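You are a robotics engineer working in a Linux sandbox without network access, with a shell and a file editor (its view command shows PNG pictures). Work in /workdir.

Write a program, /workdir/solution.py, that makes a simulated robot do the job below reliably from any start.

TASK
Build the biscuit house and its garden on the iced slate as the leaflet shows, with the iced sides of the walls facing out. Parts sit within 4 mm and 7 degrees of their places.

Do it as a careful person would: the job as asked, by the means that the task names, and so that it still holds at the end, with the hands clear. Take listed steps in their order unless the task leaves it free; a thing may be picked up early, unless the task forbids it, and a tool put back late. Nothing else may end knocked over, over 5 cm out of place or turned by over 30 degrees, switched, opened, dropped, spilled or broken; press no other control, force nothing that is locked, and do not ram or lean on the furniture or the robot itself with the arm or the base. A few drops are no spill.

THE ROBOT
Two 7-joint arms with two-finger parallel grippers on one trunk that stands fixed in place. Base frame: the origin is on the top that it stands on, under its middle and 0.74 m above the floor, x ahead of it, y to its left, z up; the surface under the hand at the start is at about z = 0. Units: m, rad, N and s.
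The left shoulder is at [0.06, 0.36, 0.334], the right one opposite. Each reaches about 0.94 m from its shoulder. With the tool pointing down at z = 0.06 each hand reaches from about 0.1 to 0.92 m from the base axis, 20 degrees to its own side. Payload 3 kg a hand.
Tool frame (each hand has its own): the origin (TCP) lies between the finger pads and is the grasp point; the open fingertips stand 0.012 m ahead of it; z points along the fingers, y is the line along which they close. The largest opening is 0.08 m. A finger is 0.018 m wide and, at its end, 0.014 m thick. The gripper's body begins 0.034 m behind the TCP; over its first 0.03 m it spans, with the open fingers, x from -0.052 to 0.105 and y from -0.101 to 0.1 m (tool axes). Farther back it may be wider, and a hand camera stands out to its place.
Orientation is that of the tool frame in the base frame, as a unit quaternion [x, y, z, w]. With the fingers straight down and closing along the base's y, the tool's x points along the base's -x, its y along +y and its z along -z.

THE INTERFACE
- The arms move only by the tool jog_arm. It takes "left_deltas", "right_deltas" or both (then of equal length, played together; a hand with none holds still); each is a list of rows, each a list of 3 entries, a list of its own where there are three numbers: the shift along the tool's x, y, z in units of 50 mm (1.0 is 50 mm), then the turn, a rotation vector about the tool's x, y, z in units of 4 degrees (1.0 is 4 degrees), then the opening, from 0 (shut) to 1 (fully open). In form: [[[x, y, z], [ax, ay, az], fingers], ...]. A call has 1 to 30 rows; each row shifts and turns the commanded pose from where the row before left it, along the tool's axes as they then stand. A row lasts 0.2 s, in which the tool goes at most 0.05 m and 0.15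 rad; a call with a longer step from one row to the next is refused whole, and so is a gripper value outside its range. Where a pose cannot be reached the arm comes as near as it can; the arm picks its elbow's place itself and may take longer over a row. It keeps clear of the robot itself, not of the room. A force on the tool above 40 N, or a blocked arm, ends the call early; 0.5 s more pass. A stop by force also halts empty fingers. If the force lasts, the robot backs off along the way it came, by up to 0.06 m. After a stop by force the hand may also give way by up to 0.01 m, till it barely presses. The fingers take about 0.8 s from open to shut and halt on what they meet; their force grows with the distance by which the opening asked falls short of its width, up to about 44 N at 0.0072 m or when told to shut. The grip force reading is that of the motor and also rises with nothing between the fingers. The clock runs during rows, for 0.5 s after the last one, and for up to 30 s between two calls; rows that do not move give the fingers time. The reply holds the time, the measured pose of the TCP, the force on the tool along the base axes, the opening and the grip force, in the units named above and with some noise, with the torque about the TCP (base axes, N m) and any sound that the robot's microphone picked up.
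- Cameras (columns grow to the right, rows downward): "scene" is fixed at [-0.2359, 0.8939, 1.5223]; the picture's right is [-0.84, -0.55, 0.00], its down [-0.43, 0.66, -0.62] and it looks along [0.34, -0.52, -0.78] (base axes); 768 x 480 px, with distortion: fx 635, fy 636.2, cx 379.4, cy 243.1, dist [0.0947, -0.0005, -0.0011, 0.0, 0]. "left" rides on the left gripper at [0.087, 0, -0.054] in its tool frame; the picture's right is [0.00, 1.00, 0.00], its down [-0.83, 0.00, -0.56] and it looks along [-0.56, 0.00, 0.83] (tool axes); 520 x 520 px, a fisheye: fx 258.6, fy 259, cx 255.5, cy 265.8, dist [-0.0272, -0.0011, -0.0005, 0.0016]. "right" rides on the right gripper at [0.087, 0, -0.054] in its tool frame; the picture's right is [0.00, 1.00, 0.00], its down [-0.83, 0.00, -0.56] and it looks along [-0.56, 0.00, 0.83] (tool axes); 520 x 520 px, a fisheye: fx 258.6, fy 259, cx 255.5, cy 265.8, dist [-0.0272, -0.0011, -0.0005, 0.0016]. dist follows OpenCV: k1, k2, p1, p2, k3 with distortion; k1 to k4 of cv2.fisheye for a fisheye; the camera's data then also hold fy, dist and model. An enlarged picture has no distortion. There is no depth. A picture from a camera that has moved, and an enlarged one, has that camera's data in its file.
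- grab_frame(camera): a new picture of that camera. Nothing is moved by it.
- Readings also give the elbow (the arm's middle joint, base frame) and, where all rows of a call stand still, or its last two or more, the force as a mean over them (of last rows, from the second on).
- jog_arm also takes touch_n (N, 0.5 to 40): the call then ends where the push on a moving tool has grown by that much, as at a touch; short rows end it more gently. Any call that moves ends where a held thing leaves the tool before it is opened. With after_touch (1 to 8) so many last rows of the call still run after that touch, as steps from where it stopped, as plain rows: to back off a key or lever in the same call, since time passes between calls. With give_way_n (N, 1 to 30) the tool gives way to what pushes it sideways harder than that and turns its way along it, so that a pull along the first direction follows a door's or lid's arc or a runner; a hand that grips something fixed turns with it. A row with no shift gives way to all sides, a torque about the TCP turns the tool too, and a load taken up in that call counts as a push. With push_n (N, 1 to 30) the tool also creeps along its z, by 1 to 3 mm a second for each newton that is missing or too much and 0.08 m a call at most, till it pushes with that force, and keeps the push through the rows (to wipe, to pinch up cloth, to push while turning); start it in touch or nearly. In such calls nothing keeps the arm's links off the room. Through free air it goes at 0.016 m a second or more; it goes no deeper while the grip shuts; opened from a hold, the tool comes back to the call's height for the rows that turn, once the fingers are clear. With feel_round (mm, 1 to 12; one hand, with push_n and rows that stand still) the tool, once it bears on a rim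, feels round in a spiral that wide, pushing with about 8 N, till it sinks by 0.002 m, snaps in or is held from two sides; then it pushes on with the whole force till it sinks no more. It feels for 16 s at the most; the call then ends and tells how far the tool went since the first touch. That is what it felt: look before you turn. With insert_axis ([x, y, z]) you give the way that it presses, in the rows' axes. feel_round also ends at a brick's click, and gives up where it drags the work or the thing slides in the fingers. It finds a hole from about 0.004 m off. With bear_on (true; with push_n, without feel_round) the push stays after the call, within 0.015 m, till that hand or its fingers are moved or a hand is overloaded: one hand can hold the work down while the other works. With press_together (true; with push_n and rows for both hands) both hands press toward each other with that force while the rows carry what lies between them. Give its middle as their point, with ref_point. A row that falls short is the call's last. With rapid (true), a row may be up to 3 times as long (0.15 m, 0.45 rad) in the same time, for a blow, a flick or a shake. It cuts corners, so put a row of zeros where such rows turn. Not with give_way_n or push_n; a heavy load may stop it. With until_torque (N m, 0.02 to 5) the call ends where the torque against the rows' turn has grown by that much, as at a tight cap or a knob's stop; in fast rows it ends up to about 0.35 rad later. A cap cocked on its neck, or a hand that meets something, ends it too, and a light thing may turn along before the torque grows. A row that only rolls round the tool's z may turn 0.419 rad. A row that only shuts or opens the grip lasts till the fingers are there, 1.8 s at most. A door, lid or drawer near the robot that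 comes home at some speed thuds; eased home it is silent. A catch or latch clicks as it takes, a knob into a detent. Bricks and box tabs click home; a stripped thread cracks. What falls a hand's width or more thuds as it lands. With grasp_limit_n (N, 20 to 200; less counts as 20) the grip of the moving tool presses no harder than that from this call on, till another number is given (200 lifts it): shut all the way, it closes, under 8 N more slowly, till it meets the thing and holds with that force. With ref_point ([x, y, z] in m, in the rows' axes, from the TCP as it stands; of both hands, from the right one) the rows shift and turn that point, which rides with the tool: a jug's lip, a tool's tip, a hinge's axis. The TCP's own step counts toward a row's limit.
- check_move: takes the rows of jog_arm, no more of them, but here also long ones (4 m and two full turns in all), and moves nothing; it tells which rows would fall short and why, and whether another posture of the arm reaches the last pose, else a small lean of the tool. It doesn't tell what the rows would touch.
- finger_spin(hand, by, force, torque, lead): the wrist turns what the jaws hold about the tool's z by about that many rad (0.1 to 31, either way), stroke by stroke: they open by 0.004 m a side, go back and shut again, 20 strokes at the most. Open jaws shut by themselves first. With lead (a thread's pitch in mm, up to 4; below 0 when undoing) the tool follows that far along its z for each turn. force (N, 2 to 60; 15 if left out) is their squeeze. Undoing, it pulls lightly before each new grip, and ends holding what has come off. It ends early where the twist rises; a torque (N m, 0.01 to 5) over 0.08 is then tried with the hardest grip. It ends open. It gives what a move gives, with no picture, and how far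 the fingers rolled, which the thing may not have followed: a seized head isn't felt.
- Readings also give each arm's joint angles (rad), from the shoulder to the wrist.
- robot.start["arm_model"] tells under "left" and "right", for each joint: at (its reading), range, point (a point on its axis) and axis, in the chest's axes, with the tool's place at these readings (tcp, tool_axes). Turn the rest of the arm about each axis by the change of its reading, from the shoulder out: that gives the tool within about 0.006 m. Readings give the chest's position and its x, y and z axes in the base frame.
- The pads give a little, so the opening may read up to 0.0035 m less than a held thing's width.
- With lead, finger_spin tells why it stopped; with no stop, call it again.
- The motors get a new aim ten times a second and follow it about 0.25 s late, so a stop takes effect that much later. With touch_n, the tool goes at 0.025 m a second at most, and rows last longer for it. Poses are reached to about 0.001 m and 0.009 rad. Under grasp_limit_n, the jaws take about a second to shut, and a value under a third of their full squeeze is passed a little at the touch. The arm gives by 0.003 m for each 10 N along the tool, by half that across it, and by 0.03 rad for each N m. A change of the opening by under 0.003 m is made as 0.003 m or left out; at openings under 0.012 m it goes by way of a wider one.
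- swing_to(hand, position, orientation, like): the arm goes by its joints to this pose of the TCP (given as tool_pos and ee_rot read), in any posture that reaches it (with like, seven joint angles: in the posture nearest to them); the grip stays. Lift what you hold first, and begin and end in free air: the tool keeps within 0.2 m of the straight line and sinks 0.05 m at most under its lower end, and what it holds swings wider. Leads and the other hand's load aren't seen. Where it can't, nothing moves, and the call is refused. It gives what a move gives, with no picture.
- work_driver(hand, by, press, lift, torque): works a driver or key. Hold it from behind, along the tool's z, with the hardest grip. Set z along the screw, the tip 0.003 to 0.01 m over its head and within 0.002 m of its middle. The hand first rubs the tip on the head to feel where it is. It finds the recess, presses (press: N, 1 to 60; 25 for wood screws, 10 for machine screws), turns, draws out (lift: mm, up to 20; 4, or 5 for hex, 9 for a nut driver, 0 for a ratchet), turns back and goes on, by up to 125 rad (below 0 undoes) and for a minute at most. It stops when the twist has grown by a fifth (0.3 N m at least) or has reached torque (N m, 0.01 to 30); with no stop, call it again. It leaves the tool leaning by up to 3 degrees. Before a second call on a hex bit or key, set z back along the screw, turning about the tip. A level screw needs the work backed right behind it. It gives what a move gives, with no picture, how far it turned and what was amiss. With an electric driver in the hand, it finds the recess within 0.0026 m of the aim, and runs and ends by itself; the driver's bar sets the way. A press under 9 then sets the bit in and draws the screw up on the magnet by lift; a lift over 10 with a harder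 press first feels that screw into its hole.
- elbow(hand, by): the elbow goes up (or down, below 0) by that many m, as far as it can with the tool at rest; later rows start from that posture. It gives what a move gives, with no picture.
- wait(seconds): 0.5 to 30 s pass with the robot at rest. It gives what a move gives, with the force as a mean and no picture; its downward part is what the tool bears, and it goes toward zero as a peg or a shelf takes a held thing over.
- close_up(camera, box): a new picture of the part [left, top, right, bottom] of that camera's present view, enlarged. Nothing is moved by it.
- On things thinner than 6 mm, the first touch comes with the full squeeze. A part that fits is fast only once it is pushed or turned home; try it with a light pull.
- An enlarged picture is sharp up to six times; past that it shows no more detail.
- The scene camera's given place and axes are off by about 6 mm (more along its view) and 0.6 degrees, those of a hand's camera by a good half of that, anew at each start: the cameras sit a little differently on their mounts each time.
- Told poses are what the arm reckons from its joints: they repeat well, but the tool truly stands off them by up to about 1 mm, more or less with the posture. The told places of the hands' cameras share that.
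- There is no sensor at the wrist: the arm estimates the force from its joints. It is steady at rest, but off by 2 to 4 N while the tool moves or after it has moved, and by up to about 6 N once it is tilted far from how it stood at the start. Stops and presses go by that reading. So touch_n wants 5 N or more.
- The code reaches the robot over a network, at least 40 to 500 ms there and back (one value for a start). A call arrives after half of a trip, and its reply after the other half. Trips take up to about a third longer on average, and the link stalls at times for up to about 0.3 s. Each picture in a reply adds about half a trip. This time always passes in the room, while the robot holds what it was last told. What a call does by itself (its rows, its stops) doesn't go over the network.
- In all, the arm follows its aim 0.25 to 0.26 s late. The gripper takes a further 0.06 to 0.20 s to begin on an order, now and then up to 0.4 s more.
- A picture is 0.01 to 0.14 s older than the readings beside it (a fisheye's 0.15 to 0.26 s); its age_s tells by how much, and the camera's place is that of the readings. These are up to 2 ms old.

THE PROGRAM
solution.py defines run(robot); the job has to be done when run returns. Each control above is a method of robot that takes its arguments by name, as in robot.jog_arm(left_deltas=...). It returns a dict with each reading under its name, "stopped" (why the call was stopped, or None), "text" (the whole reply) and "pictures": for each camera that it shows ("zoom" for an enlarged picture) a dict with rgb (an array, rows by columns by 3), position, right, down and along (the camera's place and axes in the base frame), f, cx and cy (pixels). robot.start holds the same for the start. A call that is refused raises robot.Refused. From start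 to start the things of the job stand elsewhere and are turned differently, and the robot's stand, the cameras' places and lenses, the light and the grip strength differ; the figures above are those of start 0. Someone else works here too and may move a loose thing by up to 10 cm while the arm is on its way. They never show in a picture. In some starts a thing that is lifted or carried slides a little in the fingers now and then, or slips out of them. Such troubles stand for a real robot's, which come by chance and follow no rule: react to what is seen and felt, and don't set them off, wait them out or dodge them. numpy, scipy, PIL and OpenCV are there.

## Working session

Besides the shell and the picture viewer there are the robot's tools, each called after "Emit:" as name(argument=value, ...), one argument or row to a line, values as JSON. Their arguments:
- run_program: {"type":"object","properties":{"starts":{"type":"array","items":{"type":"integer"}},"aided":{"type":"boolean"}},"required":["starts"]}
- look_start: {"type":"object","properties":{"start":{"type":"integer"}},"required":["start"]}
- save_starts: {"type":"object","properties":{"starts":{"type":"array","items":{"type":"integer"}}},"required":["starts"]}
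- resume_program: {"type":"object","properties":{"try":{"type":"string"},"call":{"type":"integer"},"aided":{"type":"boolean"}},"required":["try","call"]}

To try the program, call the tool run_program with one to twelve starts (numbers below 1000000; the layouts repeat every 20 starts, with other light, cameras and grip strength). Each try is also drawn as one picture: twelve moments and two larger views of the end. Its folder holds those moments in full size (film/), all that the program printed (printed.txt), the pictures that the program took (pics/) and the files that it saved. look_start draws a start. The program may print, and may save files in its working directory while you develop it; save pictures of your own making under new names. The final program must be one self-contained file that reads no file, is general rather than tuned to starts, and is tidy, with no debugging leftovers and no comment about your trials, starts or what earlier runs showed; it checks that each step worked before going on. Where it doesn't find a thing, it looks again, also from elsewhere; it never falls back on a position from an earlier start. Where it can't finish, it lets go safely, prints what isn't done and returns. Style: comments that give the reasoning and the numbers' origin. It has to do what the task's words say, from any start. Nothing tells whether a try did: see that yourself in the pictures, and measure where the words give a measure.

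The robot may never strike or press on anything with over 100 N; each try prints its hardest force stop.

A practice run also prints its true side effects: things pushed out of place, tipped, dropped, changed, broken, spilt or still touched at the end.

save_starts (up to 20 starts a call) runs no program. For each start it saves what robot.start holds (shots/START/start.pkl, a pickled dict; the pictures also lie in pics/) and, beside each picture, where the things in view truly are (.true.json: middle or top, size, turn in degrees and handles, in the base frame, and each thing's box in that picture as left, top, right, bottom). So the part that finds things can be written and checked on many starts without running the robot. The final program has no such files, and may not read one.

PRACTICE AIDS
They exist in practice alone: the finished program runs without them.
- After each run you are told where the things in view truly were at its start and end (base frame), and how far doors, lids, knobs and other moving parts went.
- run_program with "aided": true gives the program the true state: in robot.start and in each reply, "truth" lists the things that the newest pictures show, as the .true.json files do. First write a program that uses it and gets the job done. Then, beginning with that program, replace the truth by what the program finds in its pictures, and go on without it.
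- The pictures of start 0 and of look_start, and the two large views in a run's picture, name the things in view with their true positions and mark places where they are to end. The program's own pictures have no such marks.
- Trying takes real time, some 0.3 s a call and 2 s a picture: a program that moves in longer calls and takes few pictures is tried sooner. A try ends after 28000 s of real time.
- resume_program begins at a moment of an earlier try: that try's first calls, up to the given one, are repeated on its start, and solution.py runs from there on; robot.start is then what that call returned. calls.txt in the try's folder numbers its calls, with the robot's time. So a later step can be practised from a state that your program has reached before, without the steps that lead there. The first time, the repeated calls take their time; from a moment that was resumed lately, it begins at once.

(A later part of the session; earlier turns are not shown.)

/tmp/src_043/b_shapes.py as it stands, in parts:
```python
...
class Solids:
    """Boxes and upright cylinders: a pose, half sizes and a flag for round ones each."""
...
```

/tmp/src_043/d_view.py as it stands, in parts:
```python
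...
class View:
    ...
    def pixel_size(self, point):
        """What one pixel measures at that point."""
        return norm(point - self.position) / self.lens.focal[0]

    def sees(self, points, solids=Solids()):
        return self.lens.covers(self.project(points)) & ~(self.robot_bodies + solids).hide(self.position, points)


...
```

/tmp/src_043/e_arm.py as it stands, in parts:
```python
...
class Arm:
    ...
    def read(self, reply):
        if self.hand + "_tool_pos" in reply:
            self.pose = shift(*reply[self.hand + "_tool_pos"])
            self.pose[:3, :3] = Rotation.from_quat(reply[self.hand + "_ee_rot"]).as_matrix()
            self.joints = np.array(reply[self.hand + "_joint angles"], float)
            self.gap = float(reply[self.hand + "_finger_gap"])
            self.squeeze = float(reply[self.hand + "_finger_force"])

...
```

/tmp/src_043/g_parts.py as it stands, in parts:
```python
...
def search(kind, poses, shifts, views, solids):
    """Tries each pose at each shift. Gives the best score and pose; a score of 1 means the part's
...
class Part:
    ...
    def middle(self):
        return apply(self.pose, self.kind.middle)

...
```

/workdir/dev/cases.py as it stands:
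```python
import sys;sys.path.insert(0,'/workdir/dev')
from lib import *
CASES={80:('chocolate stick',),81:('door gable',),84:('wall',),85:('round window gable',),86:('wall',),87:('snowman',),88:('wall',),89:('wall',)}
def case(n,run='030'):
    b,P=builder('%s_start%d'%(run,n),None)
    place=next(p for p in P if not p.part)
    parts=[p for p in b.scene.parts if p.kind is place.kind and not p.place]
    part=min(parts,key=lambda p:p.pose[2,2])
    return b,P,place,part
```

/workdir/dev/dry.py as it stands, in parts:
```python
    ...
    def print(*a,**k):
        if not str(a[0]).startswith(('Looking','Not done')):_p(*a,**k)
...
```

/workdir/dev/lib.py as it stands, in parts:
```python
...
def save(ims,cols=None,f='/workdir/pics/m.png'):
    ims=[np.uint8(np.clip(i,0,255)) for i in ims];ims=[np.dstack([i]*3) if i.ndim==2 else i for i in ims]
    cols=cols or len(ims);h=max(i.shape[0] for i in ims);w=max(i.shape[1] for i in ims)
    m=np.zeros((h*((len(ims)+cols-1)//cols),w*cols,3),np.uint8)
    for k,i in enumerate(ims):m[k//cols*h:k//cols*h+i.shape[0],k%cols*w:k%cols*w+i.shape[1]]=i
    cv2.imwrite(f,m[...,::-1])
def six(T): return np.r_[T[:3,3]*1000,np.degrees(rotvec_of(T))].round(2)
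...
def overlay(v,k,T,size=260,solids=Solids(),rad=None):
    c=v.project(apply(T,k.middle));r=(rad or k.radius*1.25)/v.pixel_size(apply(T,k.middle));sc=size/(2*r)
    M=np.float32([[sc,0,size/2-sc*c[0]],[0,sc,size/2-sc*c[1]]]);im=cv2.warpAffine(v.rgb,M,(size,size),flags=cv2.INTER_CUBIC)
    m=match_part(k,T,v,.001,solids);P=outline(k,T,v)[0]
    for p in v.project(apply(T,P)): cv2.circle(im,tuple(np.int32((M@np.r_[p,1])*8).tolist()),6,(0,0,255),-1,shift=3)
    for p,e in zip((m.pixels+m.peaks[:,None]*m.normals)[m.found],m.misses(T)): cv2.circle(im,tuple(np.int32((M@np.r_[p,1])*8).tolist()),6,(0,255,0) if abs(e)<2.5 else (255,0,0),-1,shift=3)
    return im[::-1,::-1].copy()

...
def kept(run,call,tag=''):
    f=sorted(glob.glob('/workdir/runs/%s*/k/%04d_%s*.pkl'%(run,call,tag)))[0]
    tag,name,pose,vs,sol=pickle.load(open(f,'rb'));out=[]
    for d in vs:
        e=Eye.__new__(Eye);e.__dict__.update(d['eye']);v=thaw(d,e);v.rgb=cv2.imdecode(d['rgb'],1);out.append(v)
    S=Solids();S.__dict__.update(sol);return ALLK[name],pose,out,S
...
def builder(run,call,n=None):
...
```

```bash
cd /workdir; cat > /tmp/a.py <<'E'
import glob,re,collections
rows=collections.defaultdict(list)
for f in sorted(glob.glob('runs/*/log.txt')):
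    k=None
    for l in open(f):
        if ' confirm ' in l: k=' '.join(re.findall(r'[a-z]+',l)[1:])
        m=re.search(r' pinch ([\d.e-]+) ([\d.e-]+) ([\d.e-]+)',l)
        if m:
            o,g,F=map(float,m.groups())
            if o>0 and F>1.5: rows[k].append((f[5:8],round(o*1000,1),round((g-o)*1000,1),F))
for k,r in rows.items():
    print(k,len(r))
    if k=='roof': r=r[-50:]
    print('  ',' '.join('%s:%.1f+%.1f=%.0f'%x for x in r[-70:]))
E
python /tmp/a.py; cat dev/t90.py; ls dev
```

```text
wafer roll 22
   021:1.3+10.5=4 021:1.3+11.6=2 021:2.0+6.0=18 021:2.0+5.4=18 021:1.3+10.5=5 021:1.3+10.1=4 021:1.3+11.9=2 021:2.0+7.0=14 021:1.3+11.6=2 021:2.0+10.6=3 021:1.3+11.7=2 021:2.0+9.1=7 021:1.3+10.4=4 021:1.3+10.6=4 023:0.8+12.4=2 023:1.0+12.3=2 023:1.2+10.3=5 023:1.0+10.9=3 023:1.0+11.3=4 029:13.5+0.1=2 031:13.5+0.2=2 043:13.5+0.2=2
meringue tip 13
   021:1.3+16.8=8 021:1.3+13.3=21 023:1.4+17.5=2 023:0.8+18.8=2 023:0.8+18.7=3 023:1.4+17.1=2 023:1.4+17.1=2 023:0.8+18.2=2 023:1.4+17.6=2 023:1.4+17.3=2 031:18.5+0.4=2 031:18.5+0.2=2 043:18.5+-2.8=17
roof 81
   031:14.5+2.6=7 031:14.5+2.3=14 031:14.5+2.3=10 034:14.5+2.5=12 034:14.5+2.3=12 034:14.5+2.5=13 034:14.5+2.3=14 034:14.5+2.6=12 034:14.5+2.6=13 034:14.5+3.0=6 034:14.5+2.7=6 034:14.5+2.6=13 034:14.5+2.2=12 034:14.5+2.5=11 034:14.5+2.5=11 034:14.5+2.4=13 034:14.5+3.0=6 034:14.5+2.7=6 034:14.5+2.6=10 034:14.5+2.3=9 034:14.5+2.3=9 034:14.5+2.6=10 034:14.5+2.3=16 034:14.5+2.1=17 043:14.5+2.5=12 043:14.5+2.2=11 043:14.5+2.4=13 043:14.5+2.4=10 043:14.5+2.9=7 043:14.5+2.9=7 043:14.5+2.5=10 043:14.5+2.5=9 043:14.5+2.5=10 043:14.5+2.2=18 043:14.2+2.3=22 043:14.5+2.0=16 043:14.5+2.2=18 043:14.5+2.2=19 043:14.5+2.2=15 043:14.5+2.3=13 043:14.5+2.3=13 043:14.5+2.6=11 043:14.5+2.3=11 043:14.5+2.5=6 043:14.5+2.5=6 043:14.5+2.6=11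 043:14.5+2.3=10 043:14.5+2.3=16 043:14.5+2.0=15 043:14.5+2.3=15
door gable 8
   035:2.6+2.9=7 036:2.6+2.2=12 040:5.1+0.5=4 040:5.1+0.5=4 040:5.1+0.6=3 041:5.0+0.5=3 042:5.0+0.4=5 043:2.6+2.1=16
round window gable 4
   037:2.6+2.3=8 038:4.9+0.4=4 038:4.5+0.8=5 039:5.1+0.5=4
exec(open('/workdir/dev/lib.py').read())
def strain(run,call,tag):
    k,T,vs,S=kept(run,call,tag)
    sp=np.array([.003,.001,.002,.03,.03,.02,.04,.04,.04])
    def P(u):
        A=np.eye(4);A[0,0]+=u[6];A[2,2]+=u[7];A[0,2]=A[2,0]=u[8]
        return T@shift(*k.middle)@nudge(u[:6])@A@shift(*-k.middle)
    u=best_guess([match_part(k,T,v,.009,S) for v in vs],lambda u:[P(u)]*len(vs),sp)
    for reach in (.003,.002,.0013,.001):
        M=[match_part(k,P(u),v,reach,S) for v in vs]
        u=solve(lambda u:np.concatenate([softened(m.misses(P(u))) for m in M]),sp,u)
    w,V=np.linalg.eigh([[u[6],u[8]],[u[8],u[7]]])
    print(run,call,k.name,len(vs),round(agreement(M,P(u)),2),'strain %',(100*w).round(1),'dir',round(math.degrees(math.atan(V[1,0]/V[0,0]))))
    return [overlay(v,k,P(u),380,S) for v in vs]
if __name__=='__main__':
  ims=[]
  for run in sys.argv[1:]:
    for name in ('roundwindowgable','doorgable'):
        for f in sorted(glob.glob('/workdir/runs/%s/k/*remeasure*%s.pkl'%(run,name))):
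            if len(pickle.load(open(f,'rb'))[3])>2:
                c=int(os.path.basename(f)[:4]);last=c
                if any(int(l.split()[0])<c and 'seated wall' in l for l in open('/workdir/runs/%s/log.txt'%run) if l.split()[0].isdigit()):break
                best=c
        try: ims+=strain(run,best,'remeasure*'+name)[:4]
        except Exception as e:print(e)
  save(ims[:12],4)
base.py
cal6.npy
cases.py
dry.py
e1.py
e10.py
e2.py
e3.py
e4.py
e5.py
e6.py
e7.py
e8.py
e9.py
ed.py
hooks.py
kin.py
lg.py
lib.py
mk.sh
mont.py
o1
o2
p1.py
p10.py
p11.py
p12.py
p13.py
p14.py
p15.py
p2.py
p3.py
p4.py
p5.py
p6.py
p7.py
p8.py
p9.py
resume.txt
skip.py
sol011.py
src_014
t1.py
t10.py
t11.py
t12.py
t13.py
t14.py
t15.py
t16.py
t17.py
t2.py
t20.py
t21.py
t22.py
t23.py
t24.py
t25.py
t3.py
t30.py
t31.py
t32.py
t33.py
t34.py
t35.py
t36.py
t37.py
t38.py
t4.py
t40.py
t41.py
t42.py
t43.py
t44.py
t45.py
t46.py
t47.py
t48.py
t5.py
t50.py
t51.py
t52.py
t53.py
t54.py
t55.py
t56.py
t57.py
t58.py
t59.py
t6.py
t60.py
t61.py
t62.py
t63.py
t64.py
t65.py
t66.py
t67.py
t68.py
t69.py
t70.py
t71.py
t80.py
t81.py
t90.py
t91.py
t92.py
t93.py
top.py
vis.py
```

```bash
cd /workdir; export OMP_NUM_THREADS=1; python dev/t90.py 043_start124; for r in 035 036 037 038 039 040 041 042; do for d in runs/${r}_*; do echo $d $(grep -h "pinch 0.00\|SLIP\|took" $d/log.txt | cut -c1-40 | tr -s ' ' | tr '\n' ';' | cut -c1-330); done; done; grep "^\(21[0-9]\|22[0-4]\) " runs/043_start124/trace.txt | cut -d' ' -f1-4,5-10,19- | cut -c1-150
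```

```text
043_start124 389 round window gable 4 0.91 strain % [0.4 1.3] dir 11
043_start124 389 door gable 4 0.92 strain % [-7.6  0.1] dir 34
runs/035_start63 29 pinch 0.0026 0.0055 6.7; 42 took 0.0059 [0.0 -0.3 -2.1 0.3 0.5;
runs/036_start65 36 pinch 0.0026 0.0048 11.9; 51 took 0.0056 [1.7 -0.5 -2.1 -0.3 -0;
runs/037_start67 15 pinch 0.0026 0.0049 7.9; 30 took 0.0053 [0.7 -0.0 -1.4 -0.4 -0;
runs/038_start67 13 pinch 0.0049 0.0053 3.7; 60 pinch 0.0045 0.0053 5.1; 88 pinch 0.0041 0.0046 0.0;
runs/039_start67 22 pinch 0.0071 0.008 0.0; 24 pinch 0.0060999999999999995 0.006; 26 pinch 0.0051 0.0056 3.6; 41 took 0.0053 [0.2 0.3 -0.3 -0.1 0.0;
runs/040_start65 41 pinch 0.0071 0.008 0.1; 43 pinch 0.0060999999999999995 0.006; 45 pinch 0.0051 0.0056 3.6; 60 took 0.0 [0.2 0.5 0.1 -0.2 -0.1 -0; 142 pinch 0.0071 0.0064 0.1; 144 pinch 0.0060999999999999995 0.006; 146 pinch 0.0051 0.0056 4.1; 149 SLIP at swing_to right [416.7 -318.; 271 pinch 0.0071 0.0064 0.0; 273 pinch 0.006099999999999999
runs/041_start63 13 pinch 0.006999999999999999 0.0059; 15 pinch 0.006 0.0059 0.1; 17 pinch 0.004999999999999999 0.0055; 30 took 0.0 [-0.4 0.2 -0.7 -0.2 -0.4 ;
runs/042_start68 40 pinch 0.006999999999999999 0.0064; 42 pinch 0.006 0.0068 0.0; 44 pinch 0.004999999999999999 0.0054; 48 SLIP at swing_to left [328.1 597.2 ;
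210 378.5 630 swing_to left [210.4 76.8 240.3 -110.3 -134.7 -0.117  1.028 -0.15 ] [ 0.987  -0.4778  0.1919  2.7747 -0.1239  1.0245 -0.147 ] 0.08 [0.8,
211 379.9 631 jog_arm left [210.7 77.1 240.3 -110.3 -134.7 -0.115  1.026 -0.154] None 0.08 [0.8, 0.3, -1.7] []
212 381.9 633 jog_arm left [210.7 77.0 240.3 -110.3 -134.7 2.772 -0.115  1.026 -0.154] None 0.0192 [0.8, 0.3, -1.7] []
213 383.8 634 jog_arm left [210.7 77.1 240.3 -110.3 -134.7 2.772 -0.115  1.026 -0.154] None 0.079 [0.8, 0.3, -1.8] []
214 385.8 636 jog_arm left [210.7 77.1 240.3 -110.3 -134.7 2.772 -0.115  1.026 -0.154] None 0.0196 [0.8, 0.3, -1.8] []
215 387.3 637 jog_arm left [210.7 77.1 240.3 -110.3 -134.7 2.772 -0.115  1.026 -0.154] None 0.0266 [0.9, 0.4, -1.7] []
216 388.9 638 jog_arm left [210.7 77.1 240.3 -110.3 -134.7 2.772 -0.115  1.026 -0.154] None 0.0226 [0.8, 0.3, -1.7] []
217 390.4 639 jog_arm left [210.7 77.1 240.3 -110.3 -134.7 2.772 -0.115  1.026 -0.154] None 0.0156 [0.7, 0.2, -1.8] []
218 392.0 640 jog_arm left [209.6 77.5 99.6 -110.1 -134.9 -0.356  0.553  0.082] None 0.0156 [0.4, -0.9, -1.2] []
219 392.0 641 close_up left [209.6 77.5 99.6 -110.1 -134.9 -0.356  0.553  0.082] None 0.0156 None 
220 393.2 642 jog_arm left [216.2 77.2 64.8 -110.6 -135.3 2.813 -0.552  0.449  0.22 ] None 0.0156 [1.6, -3.1, 1.4] []
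221 395.1 643 jog_arm left [219.9 77.2 40.9 -110.7 -135.6 2.779 -0.707  0.401  0.34 ] None 0.0156 [0.9, -1.1, 0.7] []
222 397.4 646 jog_arm left [220.4 77.1 39.7 -110.6 -135.7 2.777 -0.712  0.4    0.347] None 0.0047 [0.0, -1.2, -0.3] []
223 399.2 649 jog_arm left [220.7 77.3 60.4 -110.4 -135.6  2.805 -0.599  0.442  0.251] None 0.0047 [2.1, -1.4, -3.0] []
224 401.0 652 jog_arm left [219.9 76.8 240.4 -110.5 -135.4 -0.12   1.007 -0.171] None 0.0047 [1.5, -1.6, -1.9] []
```

View /workdir/pics/m.png

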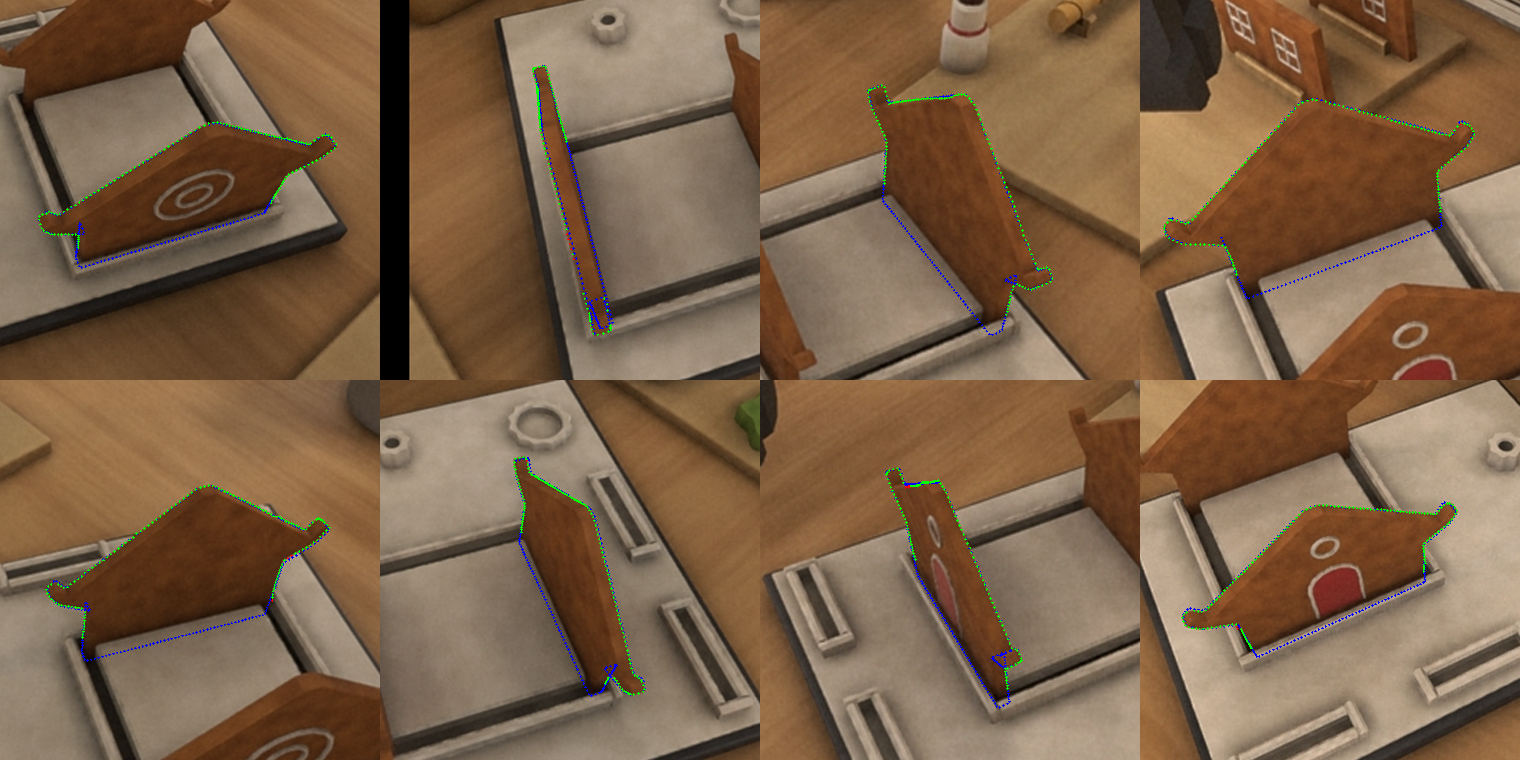

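```bash
cd /workdir; export OMP_NUM_THREADS=1; cat > /tmp/a.py <<'E'
import sys;sys.path.insert(0,'/workdir/dev')
from cases import *
ims=[]
for n,call,rad in((126,586,.16),(137,289,.14),(137,459,.14)):
    R='043_start%d'%n
    b,P=builder(R,call);place=next(p for p in P if not p.part);f=[p for p in b.scene.parts if p.kind is place.kind and not p.place][0]
    print(six(f.pose),f.middle,six(b.scene.slate),[six(x) for x in b.scene.boards])
    k,T,vs,S=kept(R,call,'survey')
    vs=sorted((v for v in vs if v.sees(f.middle[None])[0]),key=lambda v:v.pixel_size(f.middle))[:4]
    ims+=[overlay(v,f.kind,f.pose,400,Solids(),rad) for v in vs]
save(ims,4)
E
python /tmp/a.py; grep "^\(29[3-9]\|35[0-5]\|40[7-9]\|41[0-3]\) " runs/043_start137/trace.txt | sed 's/\] \[[^]]*\]/]/' | cut -c1-150
```

```text
[259.42 353.34  17.     0.     0.    83.95] [0.2594 0.3533 0.024 ] [332.02  64.39   0.    -0.    -0.   -91.59] [array([359., 350.,   0.,   0.,   0.,   0.]), array([ 359., -250.,    0.,    0.,    0.,    0.])]
[ 335.04   59.99   27.94 -117.57  -20.4    12.34] [0.3273 0.0814 0.0154] [ 281.76  -42.14    0.82   -0.02    0.02 -168.08] [array([311., 251.,   0.,   0.,   0.,   0.]), array([ 311., -349.,    0.,    0.,    0.,    0.])]
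293 535.6 715 jog_arm right [328.6 80.2 108.8 79.3 -141.2 -1.8] None 0.0801 [-1.0, -1.5, -0.7] []
294 535.6 715 close_up right [328.6 80.2 108.8 79.3 -141.2 -1.8] None 0.0801 None 
295 539.9 719 jog_arm right [329.9 80.1 50.9 79.5 -141.2 -2.0] None 0.0801 [-0.2, -2.1, 0.9] []
296 544.0 722 jog_arm right [276.3 109.7 49.1 79.5 -141.4 -0.8] None 0.0801 [-1.0, -1.2, -1.0] []
297 545.4 723 jog_arm right [279.4 108.6 59.7 79.5 -141.4 -1.0] None 0.0801 [-1.3, -0.1, 0.0] []
298 546.5 724 jog_arm right [279.0 106.9 119.1 79.5 -141.4 -1.0] None 0.0801 [-1.7, -0.5, 0.4] []
299 548.5 725 jog_arm right [279.4 107.4 240.3 79.5 -141.4 -0.8] None 0.0801 [-2.5, -0.4, 0.3] []
350 650.3 842 jog_arm right [356.5 51.9 106.9 134.3 -63.5 27.0] None 0.0801 [-1.9, -0.7, -1.5] []
351 650.3 842 close_up right [356.5 51.9 106.9 134.3 -63.5 27.0] None 0.0801 None 
352 654.6 846 jog_arm right [354.7 52.9 47.7 134.4 -63.3 26.4] None 0.0801 [-1.6, -0.9, 0.7] []
353 656.2 847 jog_arm right [349.8 56.2 47.0 134.0 -63.0 26.5] None 0.0801 [-0.3, -1.5, 0.7] ["stopped in row 4 (right hand): the force on the tool ch
354 657.5 848 jog_arm right [352.1 53.8 56.7 134.0 -63.0 26.5] None 0.0801 [-1.0, 0.3, 0.4] []
355 658.7 849 jog_arm right [351.3 54.0 116.7 134.2 -63.0 26.5] None 0.0801 [-1.9, 0.5, 2.3] []
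407 754.0 957 jog_arm left [351.1 93.2 100.7 -140.8 -83.3 -11.1] None 0.0798 [-2.0, 0.3, 0.4] []
408 754.0 958 close_up left [351.1 93.2 100.7 -140.8 -83.3 -11.1] None 0.0798 None 
409 758.2 961 jog_arm left [350.3 93.6 41.2 -140.8 -83.3 -11.1] None 0.0798 [-1.5, -0.5, 1.4] []
410 762.1 964 jog_arm left [298.4 123.1 41.6 -140.7 -83.3 -11.9] None 0.0798 [1.0, -0.8, -1.1] []
411 763.5 966 jog_arm left [301.3 121.6 51.5 -140.6 -83.4 -11.9] None 0.0798 [-0.8, -0.3, -1.3] []
412 764.6 967 jog_arm left [301.0 122.1 111.6 -140.7 -83.4 -11.9] None 0.0798 [-0.5, 1.3, -1.2] []
413 766.5 968 jog_arm left [301.2 122.1 239.9 -140.6 -83.4 -12.1] None 0.0798 [0.0, 0.1, -1.4] []Traceback (most recent call last):
  File "/tmp/a.py", line 8, in <module>
    k,T,vs,S=kept(R,call,'survey')
             ~~~~^^^^^^^^^^^^^^^^^
  File "/workdir/dev/lib.py", line 86, in kept
    f=sorted(glob.glob('/workdir/runs/%s*/k/%04d_%s*.pkl'%(run,call,tag)))[0]
      ~~~~~~~~~~~~~~~~~~~~~~~~~~~~~~~~~~~~~~~~~~~~~~~~~~~~~~~~~~~~~~~~~~~~^^^
IndexError: list index out of range
```

View /workdir/pics/m.png

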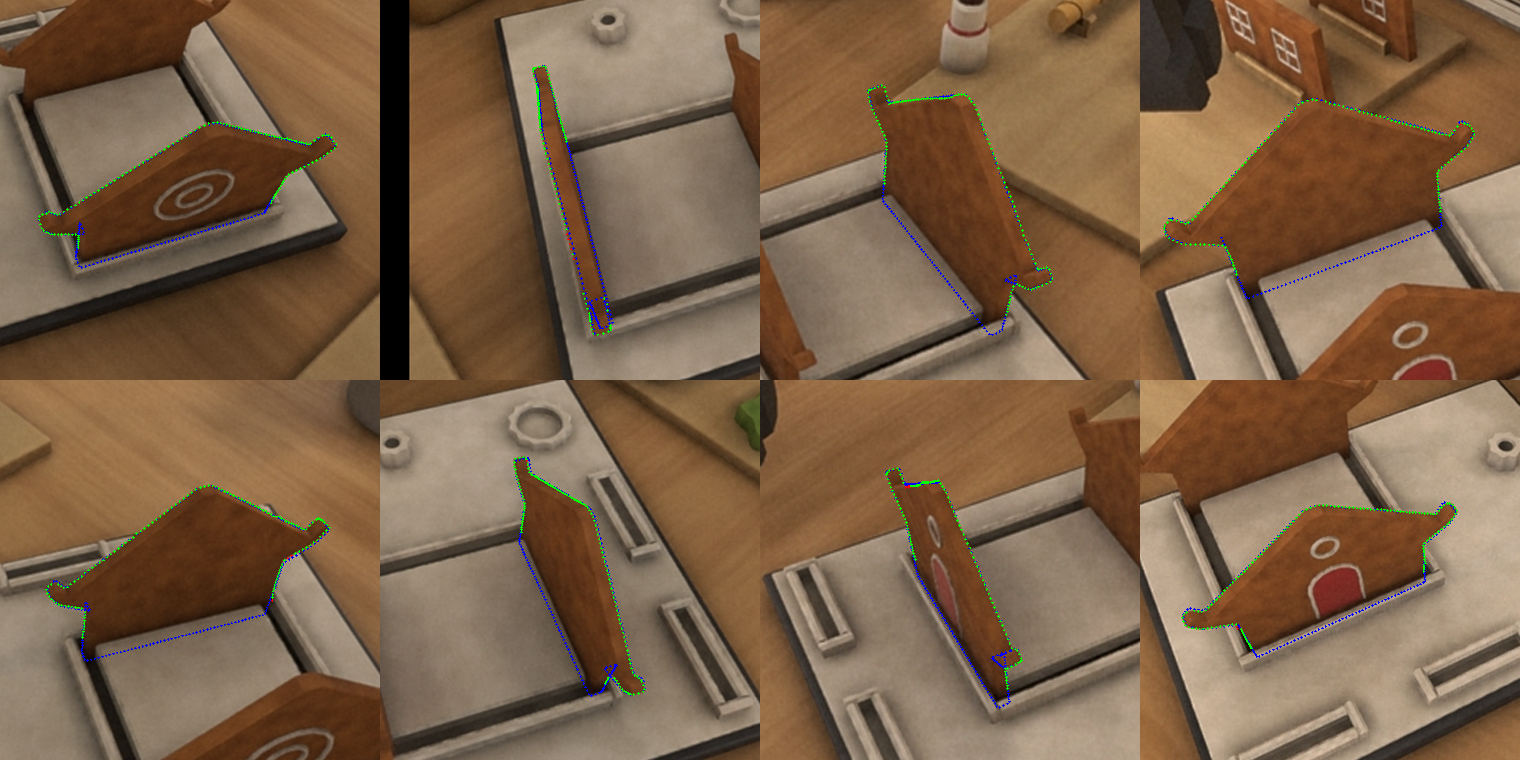

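```bash
cd /workdir; export OMP_NUM_THREADS=1; sed -i 's/(137,289,.14)/(137,256,.12)/; s/(137,459,.14)/(137,459,.12)/' /tmp/a.py; python /tmp/a.py
```

```text
[259.42 353.34  17.     0.     0.    83.95] [0.2594 0.3533 0.024 ] [332.02  64.39   0.    -0.    -0.   -91.59] [array([359., 350.,   0.,   0.,   0.,   0.]), array([ 359., -250.,    0.,    0.,    0.,    0.])]
[346.08 172.67  10.    -0.    -0.   -90.03] [0.3461 0.1727 0.036 ] [ 281.8   -42.05    0.     -0.     -0.   -168.16] [array([311., 251.,   0.,   0.,   0.,   0.]), array([ 311., -349.,    0.,    0.,    0.,    0.])]
[ 319.98   68.91   15.34 -102.96   -9.71    8.57] [0.315  0.0937 0.0094] [ 281.78  -42.11    0.     -0.     -0.   -168.14] [array([308. , 257. ,   0. ,   0. ,   0. ,   1.5]), array([ 311., -349.,    0.,    0.,    0.,    0.])]
```

View /workdir/pics/m.png

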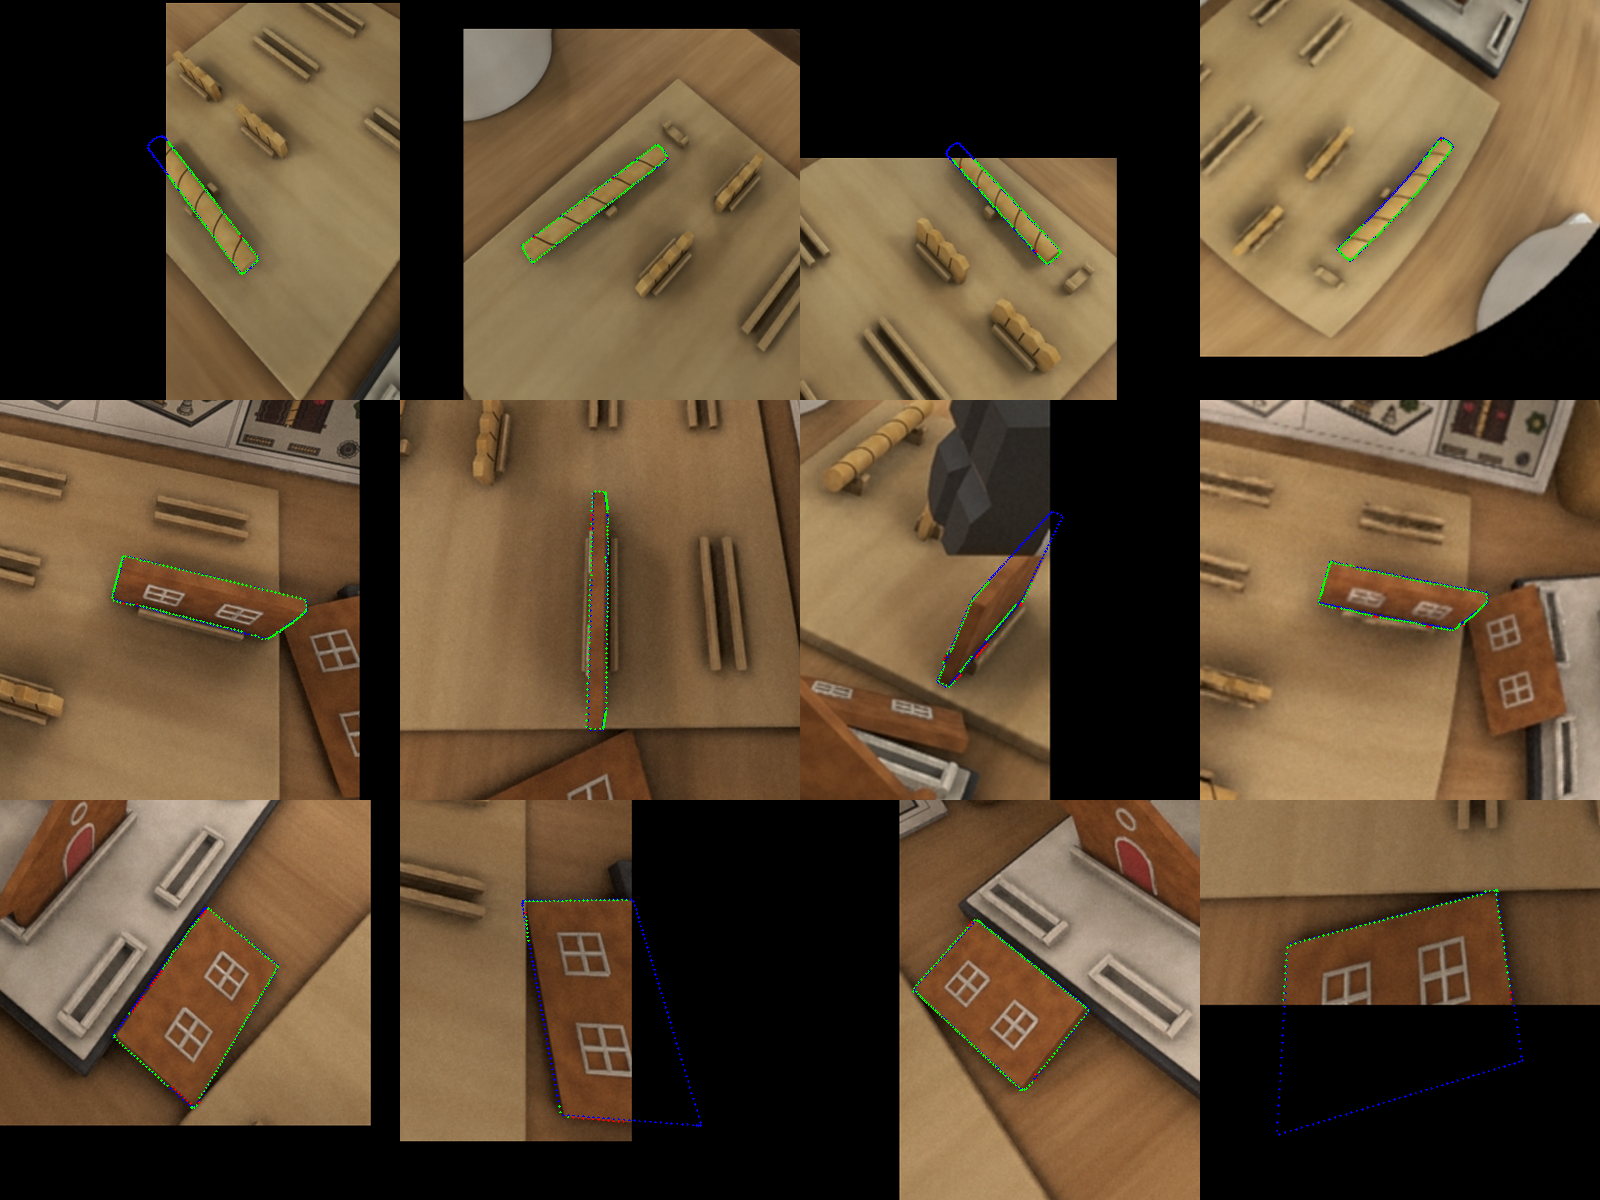

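```bash
cd /workdir; cat > /tmp/a.py <<'E'
import glob,re,collections,numpy as np
for kind in('wafer roll','meringue tip'):
  print(kind);out=[]
  for f in sorted(glob.glob('runs/0[2-4]*/log.txt')):
    if int(f[5:8])<26: continue
    L=open(f).read().splitlines();ex=None
    for i,l in enumerate(L):
        if ' exact ' in l: ex=np.mean([float(x) for x in re.findall(r'\[(.*)\]',l)[0].split()])
        if re.search(' (PLAN|DRAW|STAGE|MEND) ',l): pl=l
        if ' confirm '+kind in l:
            blk=L[i+1:i+9];ps=[x for x in blk if ' pinch ' in x]
            if len(ps)<3: continue
            o,g,F=map(float,ps[2].split()[2:5]);w=[x for x in blk if '  grip ' in x][0].split()[3]
            nxt=next((x for x in L[i+1:] if 'TROUBLE' in x or 'JUDGE' in x or 'FILL' in x),'')
            x=re.findall(r'\[(.*?)\]',pl)[-1].split()
            out.append('%s:%s %s x%.0f w%.1f s%.2f F%.1f%s'%(f[6:8],f.split('start')[1].split('/')[0],pl.split()[1][0],float(x[0]),float(w)*1000,(float(w)-o)*1000-ex,F,' LOST' if 'slipped' in nxt else ' T' if 'TROUBLE' in nxt else ''))
  print(' | '.join(out))
E
python /tmp/a.py
```

```text
wafer rollTraceback (most recent call last):
  File "/tmp/a.py", line 13, in <module>
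    o,g,F=map(float,ps[2].split()[2:5]);w=[x for x in blk if '  grip ' in x][0].split()[3]
                                          ~~~~~~~~~~~~~~~~~~~~~~~~~~~~~~~~~~^^^
IndexError: list index out of range
```

```bash
cd /workdir; sed -i 's/if len(ps)<3: continue/if len(ps)!=3 or not any("  grip " in x for x in blk): continue/' /tmp/a.py; python /tmp/a.py
```

```text
wafer roll
30:80 D x-56 w14.0 s0.53 F0.3 | 30:80 P x-13 w14.0 s0.53 F0.4 | 30:82 D x-57 w14.0 s0.40 F0.0 | 30:82 P x-1 w14.0 s0.60 F0.8 | 30:87 D x58 w14.0 s0.53 F0.5 | 30:87 P x2 w14.0 s0.40 F0.0 LOST | 30:87 P x13 w14.0 s0.68 F0.2 LOST | 30:87 P x1 w14.0 s1.20 F0.2 | 30:97 D x-57 w14.0 s0.40 F0.9 | 30:97 P x-13 w14.0 s0.53 F1.1 | 31:101 D x-57 w14.0 s0.48 F0.5 | 31:101 P x-1 w14.0 s0.40 F0.5 | 31:105 P x-26 w14.0 s0.40 F0.6 T | 31:107 D x58 w14.0 s0.60 F1.0 | 31:107 P x2 w14.0 s0.60 F0.6 | 31:108 D x58 w14.0 s0.50 F0.2 | 31:108 P x2 w14.0 s0.50 F0.3 | 31:109 D x58 w14.0 s0.58 F0.7 | 31:109 P x2 w14.0 s0.53 F0.6 | 31:111 P x-14 w14.0 s0.58 F0.7 | 31:112 P x-2 w14.0 s0.35 F0.4 | 31:114 D x58 w14.0 s0.60 F1.1 | 31:114 P x14 w14.0 s0.60 F0.7 | 31:115 D x58 w14.0 s0.58 F1.2 | 31:115 D x57 w14.0 s0.40 F0.1 | 31:115 P x1 w14.0 s0.58 F0.1 | 31:115 P x2 w14.0 s0.40 F0.1 LOST | 31:115 P x13 w14.0 s0.65 F1.8 | 31:118 D x58 w14.0 s0.65 F0.2 | 31:118 P x2 w14.0 s0.50 F1.0 | 31:119 D x58 w14.0 s0.45 F0.7 | 31:119 P x14 w14.0 s0.45 F0.9 | 34:61 D x-57 w14.0 s0.43 F0.7 | 34:61 P x-1 w14.0 s0.60 F0.8 | 34:62 D x-57 w14.0 s0.40 F0.6 | 34:62 P x-1 w14.0 s0.60 F1.3 | 34:64 D x58 w14.0 s0.40 F0.9 | 34:64 P x13 w14.0 s0.40 F0.4 LOST | 34:64 P x1 w14.0 s0.33 F0.1 | 34:68 D x58 w14.0 s0.60 F0.4 | 34:68 P x14 w14.0 s0.60 F1.3 | 43:120 D x-56 w14.0 s0.40 F0.7 | 43:120 P x-13 w14.0 s0.48 F0.8 | 43:121 D x-57 w14.0 s0.60 F1.0 | 43:121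 P x-1 w14.0 s0.60 F0.6 | 43:122 D x-57 w14.0 s0.43 F0.4 | 43:122 P x-1 w14.0 s0.50 F1.0 | 43:123 D x58 w14.0 s0.43 F1.1 | 43:123 P x2 w14.0 s0.43 F0.4 | 43:125 P x-26 w14.0 s0.40 F0.8 | 43:126 D x-58 w14.0 s0.55 F0.6 | 43:126 P x-27 w14.0 s0.30 F0.6 LOST | 43:128 D x58 w14.0 s0.35 F0.6 | 43:128 P x2 w14.0 s0.65 F0.4 | 43:130 D x58 w14.0 s0.45 F0.4 | 43:130 P x13 w14.0 s0.40 F0.8 | 43:133 D x58 w14.0 s0.60 F1.1 | 43:133 P x13 w14.0 s0.40 F0.4 | 43:136 D x58 w14.0 s0.50 F0.7 | 43:136 P x14 w14.0 s0.65 F1.6
meringue tip
30:87 S x-0 w19.0 s0.50 F1.0 | 30:87 P x0 w19.0 s0.50 F1.2 | 30:97 S x2 w19.0 s0.50 F1.2 | 31:101 P x2 w19.0 s0.58 F1.4 | 31:105 P x1 w19.0 s0.60 F0.8 | 31:107 S x0 w19.0 s0.60 F1.7 | 31:107 P x-0 w19.0 s0.40 F0.4 | 31:108 P x1 w19.0 s0.50 F1.2 | 31:109 P x1 w19.0 s0.58 F1.0 | 31:111 S x11 w19.0 s0.58 F1.1 | 31:111 P x7 w19.0 s0.40 F1.2 | 31:112 P x-0 w19.0 s0.45 F0.8 | 31:114 S x0 w19.0 s0.60 F0.9 | 31:114 P x0 w19.0 s0.50 F1.2 | 31:115 P x-0 w19.0 s0.60 F1.5 | 31:118 P x0 w19.0 s0.60 F0.8 | 31:119 P x-2 w19.0 s0.65 F1.7 | 34:61 P x1 w19.0 s0.38 F1.0 | 34:64 P x1 w19.0 s0.60 F1.5 | 34:68 P x1 w19.0 s0.40 F0.8 | 43:120 P x0 w19.0 s0.50 F0.8 | 43:121 P x2 w19.0 s0.45 F1.0 | 43:122 P x0 w19.0 s0.60 F1.5 | 43:123 P x-0 w19.0 s0.48 F1.1 | 43:128 P x1 w19.0 s0.45 F1.2 | 43:130 P x0 w19.0 s0.60 F1.0 | 43:133 S x1 w19.0 s0.40 F16.9 | 43:133 P x0 w19.0 s0.60 F0.1 | 43:133 P x-0 w19.0 s0.50 F0.1 LOST | 43:133 P x1 w19.0 s0.80 F0.2
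```

```bash
cd /workdir; export OMP_NUM_THREADS=1; cat src/d_view.py | sed -n 60,142p; grep -n "def best_guess" -A22 src/f_slate.py; grep -n "def agreement" -A8 src/f_slate.py; cat dev/ed.py
```

```text
    """The image at these pixels, interpolated. (OpenCV takes 32767 points a row at most.)"""
    flat = np.float32(pixels).reshape(-1, 2)
    rows = np.resize(flat, (len(flat) // 4096 + 1, 4096, 2))
    values = cv2.remap(image, rows, None, cv2.INTER_LINEAR, borderMode=cv2.BORDER_REPLICATE)
    return values.reshape(-1, *image.shape[2:])[:len(flat)].reshape(pixels.shape[:-1] + image.shape[2:])


class View:
    """A picture with its camera, and the robot's own bodies as they stood when it was taken."""

    def __init__(self, picture, eye, robot_bodies):
        self.rgb, self.lens, self.eye, self.robot_bodies = picture["rgb"], Lens(picture), eye, robot_bodies
        self.told = camera_pose(picture)
        self.tool = self.told @ inv(eye.mount)

    @property
    def camera(self):
        return self.told @ self.eye.correction

    @property
    def position(self):
        return self.camera[:3, 3]

    def open_pixels(self):
        """1 where the picture shows the room, 0 where the robot is in the way."""
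        coarse = np.stack(np.meshgrid(*(np.arange(2.5, n, 6) for n in self.lens.size)), -1)
        rays = self.lens.rays(coarse.reshape(-1, 2)) @ self.camera[:3, :3].T
        ends = self.position + rays * np.minimum(1, self.position[2] / np.maximum(-rays[:, 2:], 1e-3))
        hidden = self.robot_bodies.hide(self.position, ends, 0.002).reshape(coarse.shape[:2])
        return np.float32(np.kron(~hidden, np.ones((6, 6))))

    def colour_odds(self):
        """For each colour, how likely each pixel is to be of it rather than of any other."""
        smooth = cv2.GaussianBlur(np.float32(self.rgb), (0, 0), 0.7)
        r, g, b = cv2.split(np.log((smooth + 2) / self.eye.white))
        tints = cv2.merge([r - g, g - b, g])
        burnt = smooth[..., [0, 1, 1]] > 249       # there the true numbers may be any amount higher
        density = {}
        for name, (mean, spread) in COLOURS.items():
            off = (tints - np.float32(mean)) / np.float32(spread)
            off[burnt & (off < 0)] *= 0.3
            density[name] = np.exp(-0.5 * np.einsum("ijk,ijk->ij", off, off)) / np.float32(np.prod(spread))
        total = sum(density.values()) + 15      # the rest: a colour that is none of these
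        yellow = density["wafer"] + density["meringue"]
        for name in ("wafer", "meringue"):      # only their red tells these two apart
            density[name] = np.where(burnt[..., 0], yellow, density[name])
        return {name: np.uint8(255 * d / total) for name, d in density.items()}

    def likeness(self, colours):
        return sum(np.float32(self.colour_odds[name]) for name in colours.split()) / 255

    def project(self, points):
        camera = self.camera
        return self.lens.project((points - camera[:3, 3]) @ camera[:3, :3])

    def is_open(self, pixels):
        return self.lens.covers(pixels) & (sample(self.open_pixels, pixels) > 0.5)

    def pixel_size(self, point):
        """What one pixel measures at that point."""
        return norm(point - self.position) / self.lens.focal[0]

    def sees(self, points, solids=Solids()):
        return self.lens.covers(self.project(points)) & ~(self.robot_bodies + solids).hide(self.position, points)


class Eye:
    """A hand camera: where it is said to sit on the tool, and what calibration adds to that."""

    def __init__(self, picture, tool):
        self.lens, self.mount = Lens(picture), inv(tool) @ camera_pose(picture)
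        self.correction = np.eye(4)
        self.white = np.ones(3, np.float32)

    def box_round(self, points, tool):
        """The square of the fisheye's picture that holds these points; 90 px is the sharpest."""
        pixels = self.lens.project(apply(inv(tool @ self.mount @ self.correction), points))
        low, high = pixels.min(0), pixels.max(0)
        half = np.clip((high - low).max() / 2 + 4, 45, self.lens.size.min() / 2)
        middle = np.clip((low + high) / 2, half, self.lens.size - half)
        return [int(v) for v in np.r_[middle - half, middle + half]]
58:def best_guess(matches, poses, spreads):
59-    """The numbers for which the models' `poses` lie on the most edges. Random trials that narrow
60-    down, unlike a descent, don't get caught on a neighbouring edge."""
61-    chance, guess = np.random.default_rng(0), np.zeros(len(spreads))
62-    slopes = [np.array([m.offsets_at(poses(0.1 * step)[i]) - m.offsets_at(poses(0 * step)[i])
63-                        for step in np.diag(spreads)]) * 10 for i, m in enumerate(matches)]
64-    for width, blur in ((1.3, 7), (0.7, 5), (0.35, 3), (0.15, 1)):
65-        trials = np.r_[[guess], guess + width * chance.normal(size=(1500, len(spreads)))]
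66-        scores = -2 * (trials ** 2).sum(1)
67-        for m, rates in zip(matches, slopes):
68-            votes = maximum_filter1d(np.maximum(m.strength, 0) / (np.abs(m.strength) + 2), blur)
69-            columns = np.rint(2 * (trials @ rates - m.offsets[0])).astype(int).clip(0, len(m.offsets) - 1)
70-            scores += votes[np.arange(len(votes)), columns].sum(1)
71-        guess = trials[scores.argmax()]
72-    return guess * spreads
73-
74-
75-def softened(misses):
76-    """Residuals whose squares add up to Cauchy's loss, so that wrong matches count little.
77-    Neighbouring edge points err together: about four of them are worth one measurement."""
78-    return 0.5 * np.sign(misses) * np.sqrt(np.log1p(misses ** 2))
79-
80-
171:def agreement(matches, pose):
172-    """The share of the edge points in sight that the pictures show where this pose puts them."""
173-    hits = sum((np.abs(m.misses(pose)) < 2).sum() for m in matches)
174-    return hits / max(sum(len(m.points) for m in matches), 12)
175-
176-
177-def fit_slate(view, slate, solids):
178-    """The slate's pose as this one view shows it, and how well it agrees. Height and tilt give a
179-    little, since each posture of the arm has its own error of up to 1 mm."""
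def sub(f,a,b):
    f='/workdir/src/'+f;s=open(f).read();assert s.count(a)==1,(f,a[:60],s.count(a));open(f,'w').write(s.replace(a,b))
def between(f,a,b,new):
    f='/workdir/src/'+f;s=open(f).read();i=s.index(a);j=s.index(b,i) if b else len(s);open(f,'w').write(s[:i]+new+s[j:])
```

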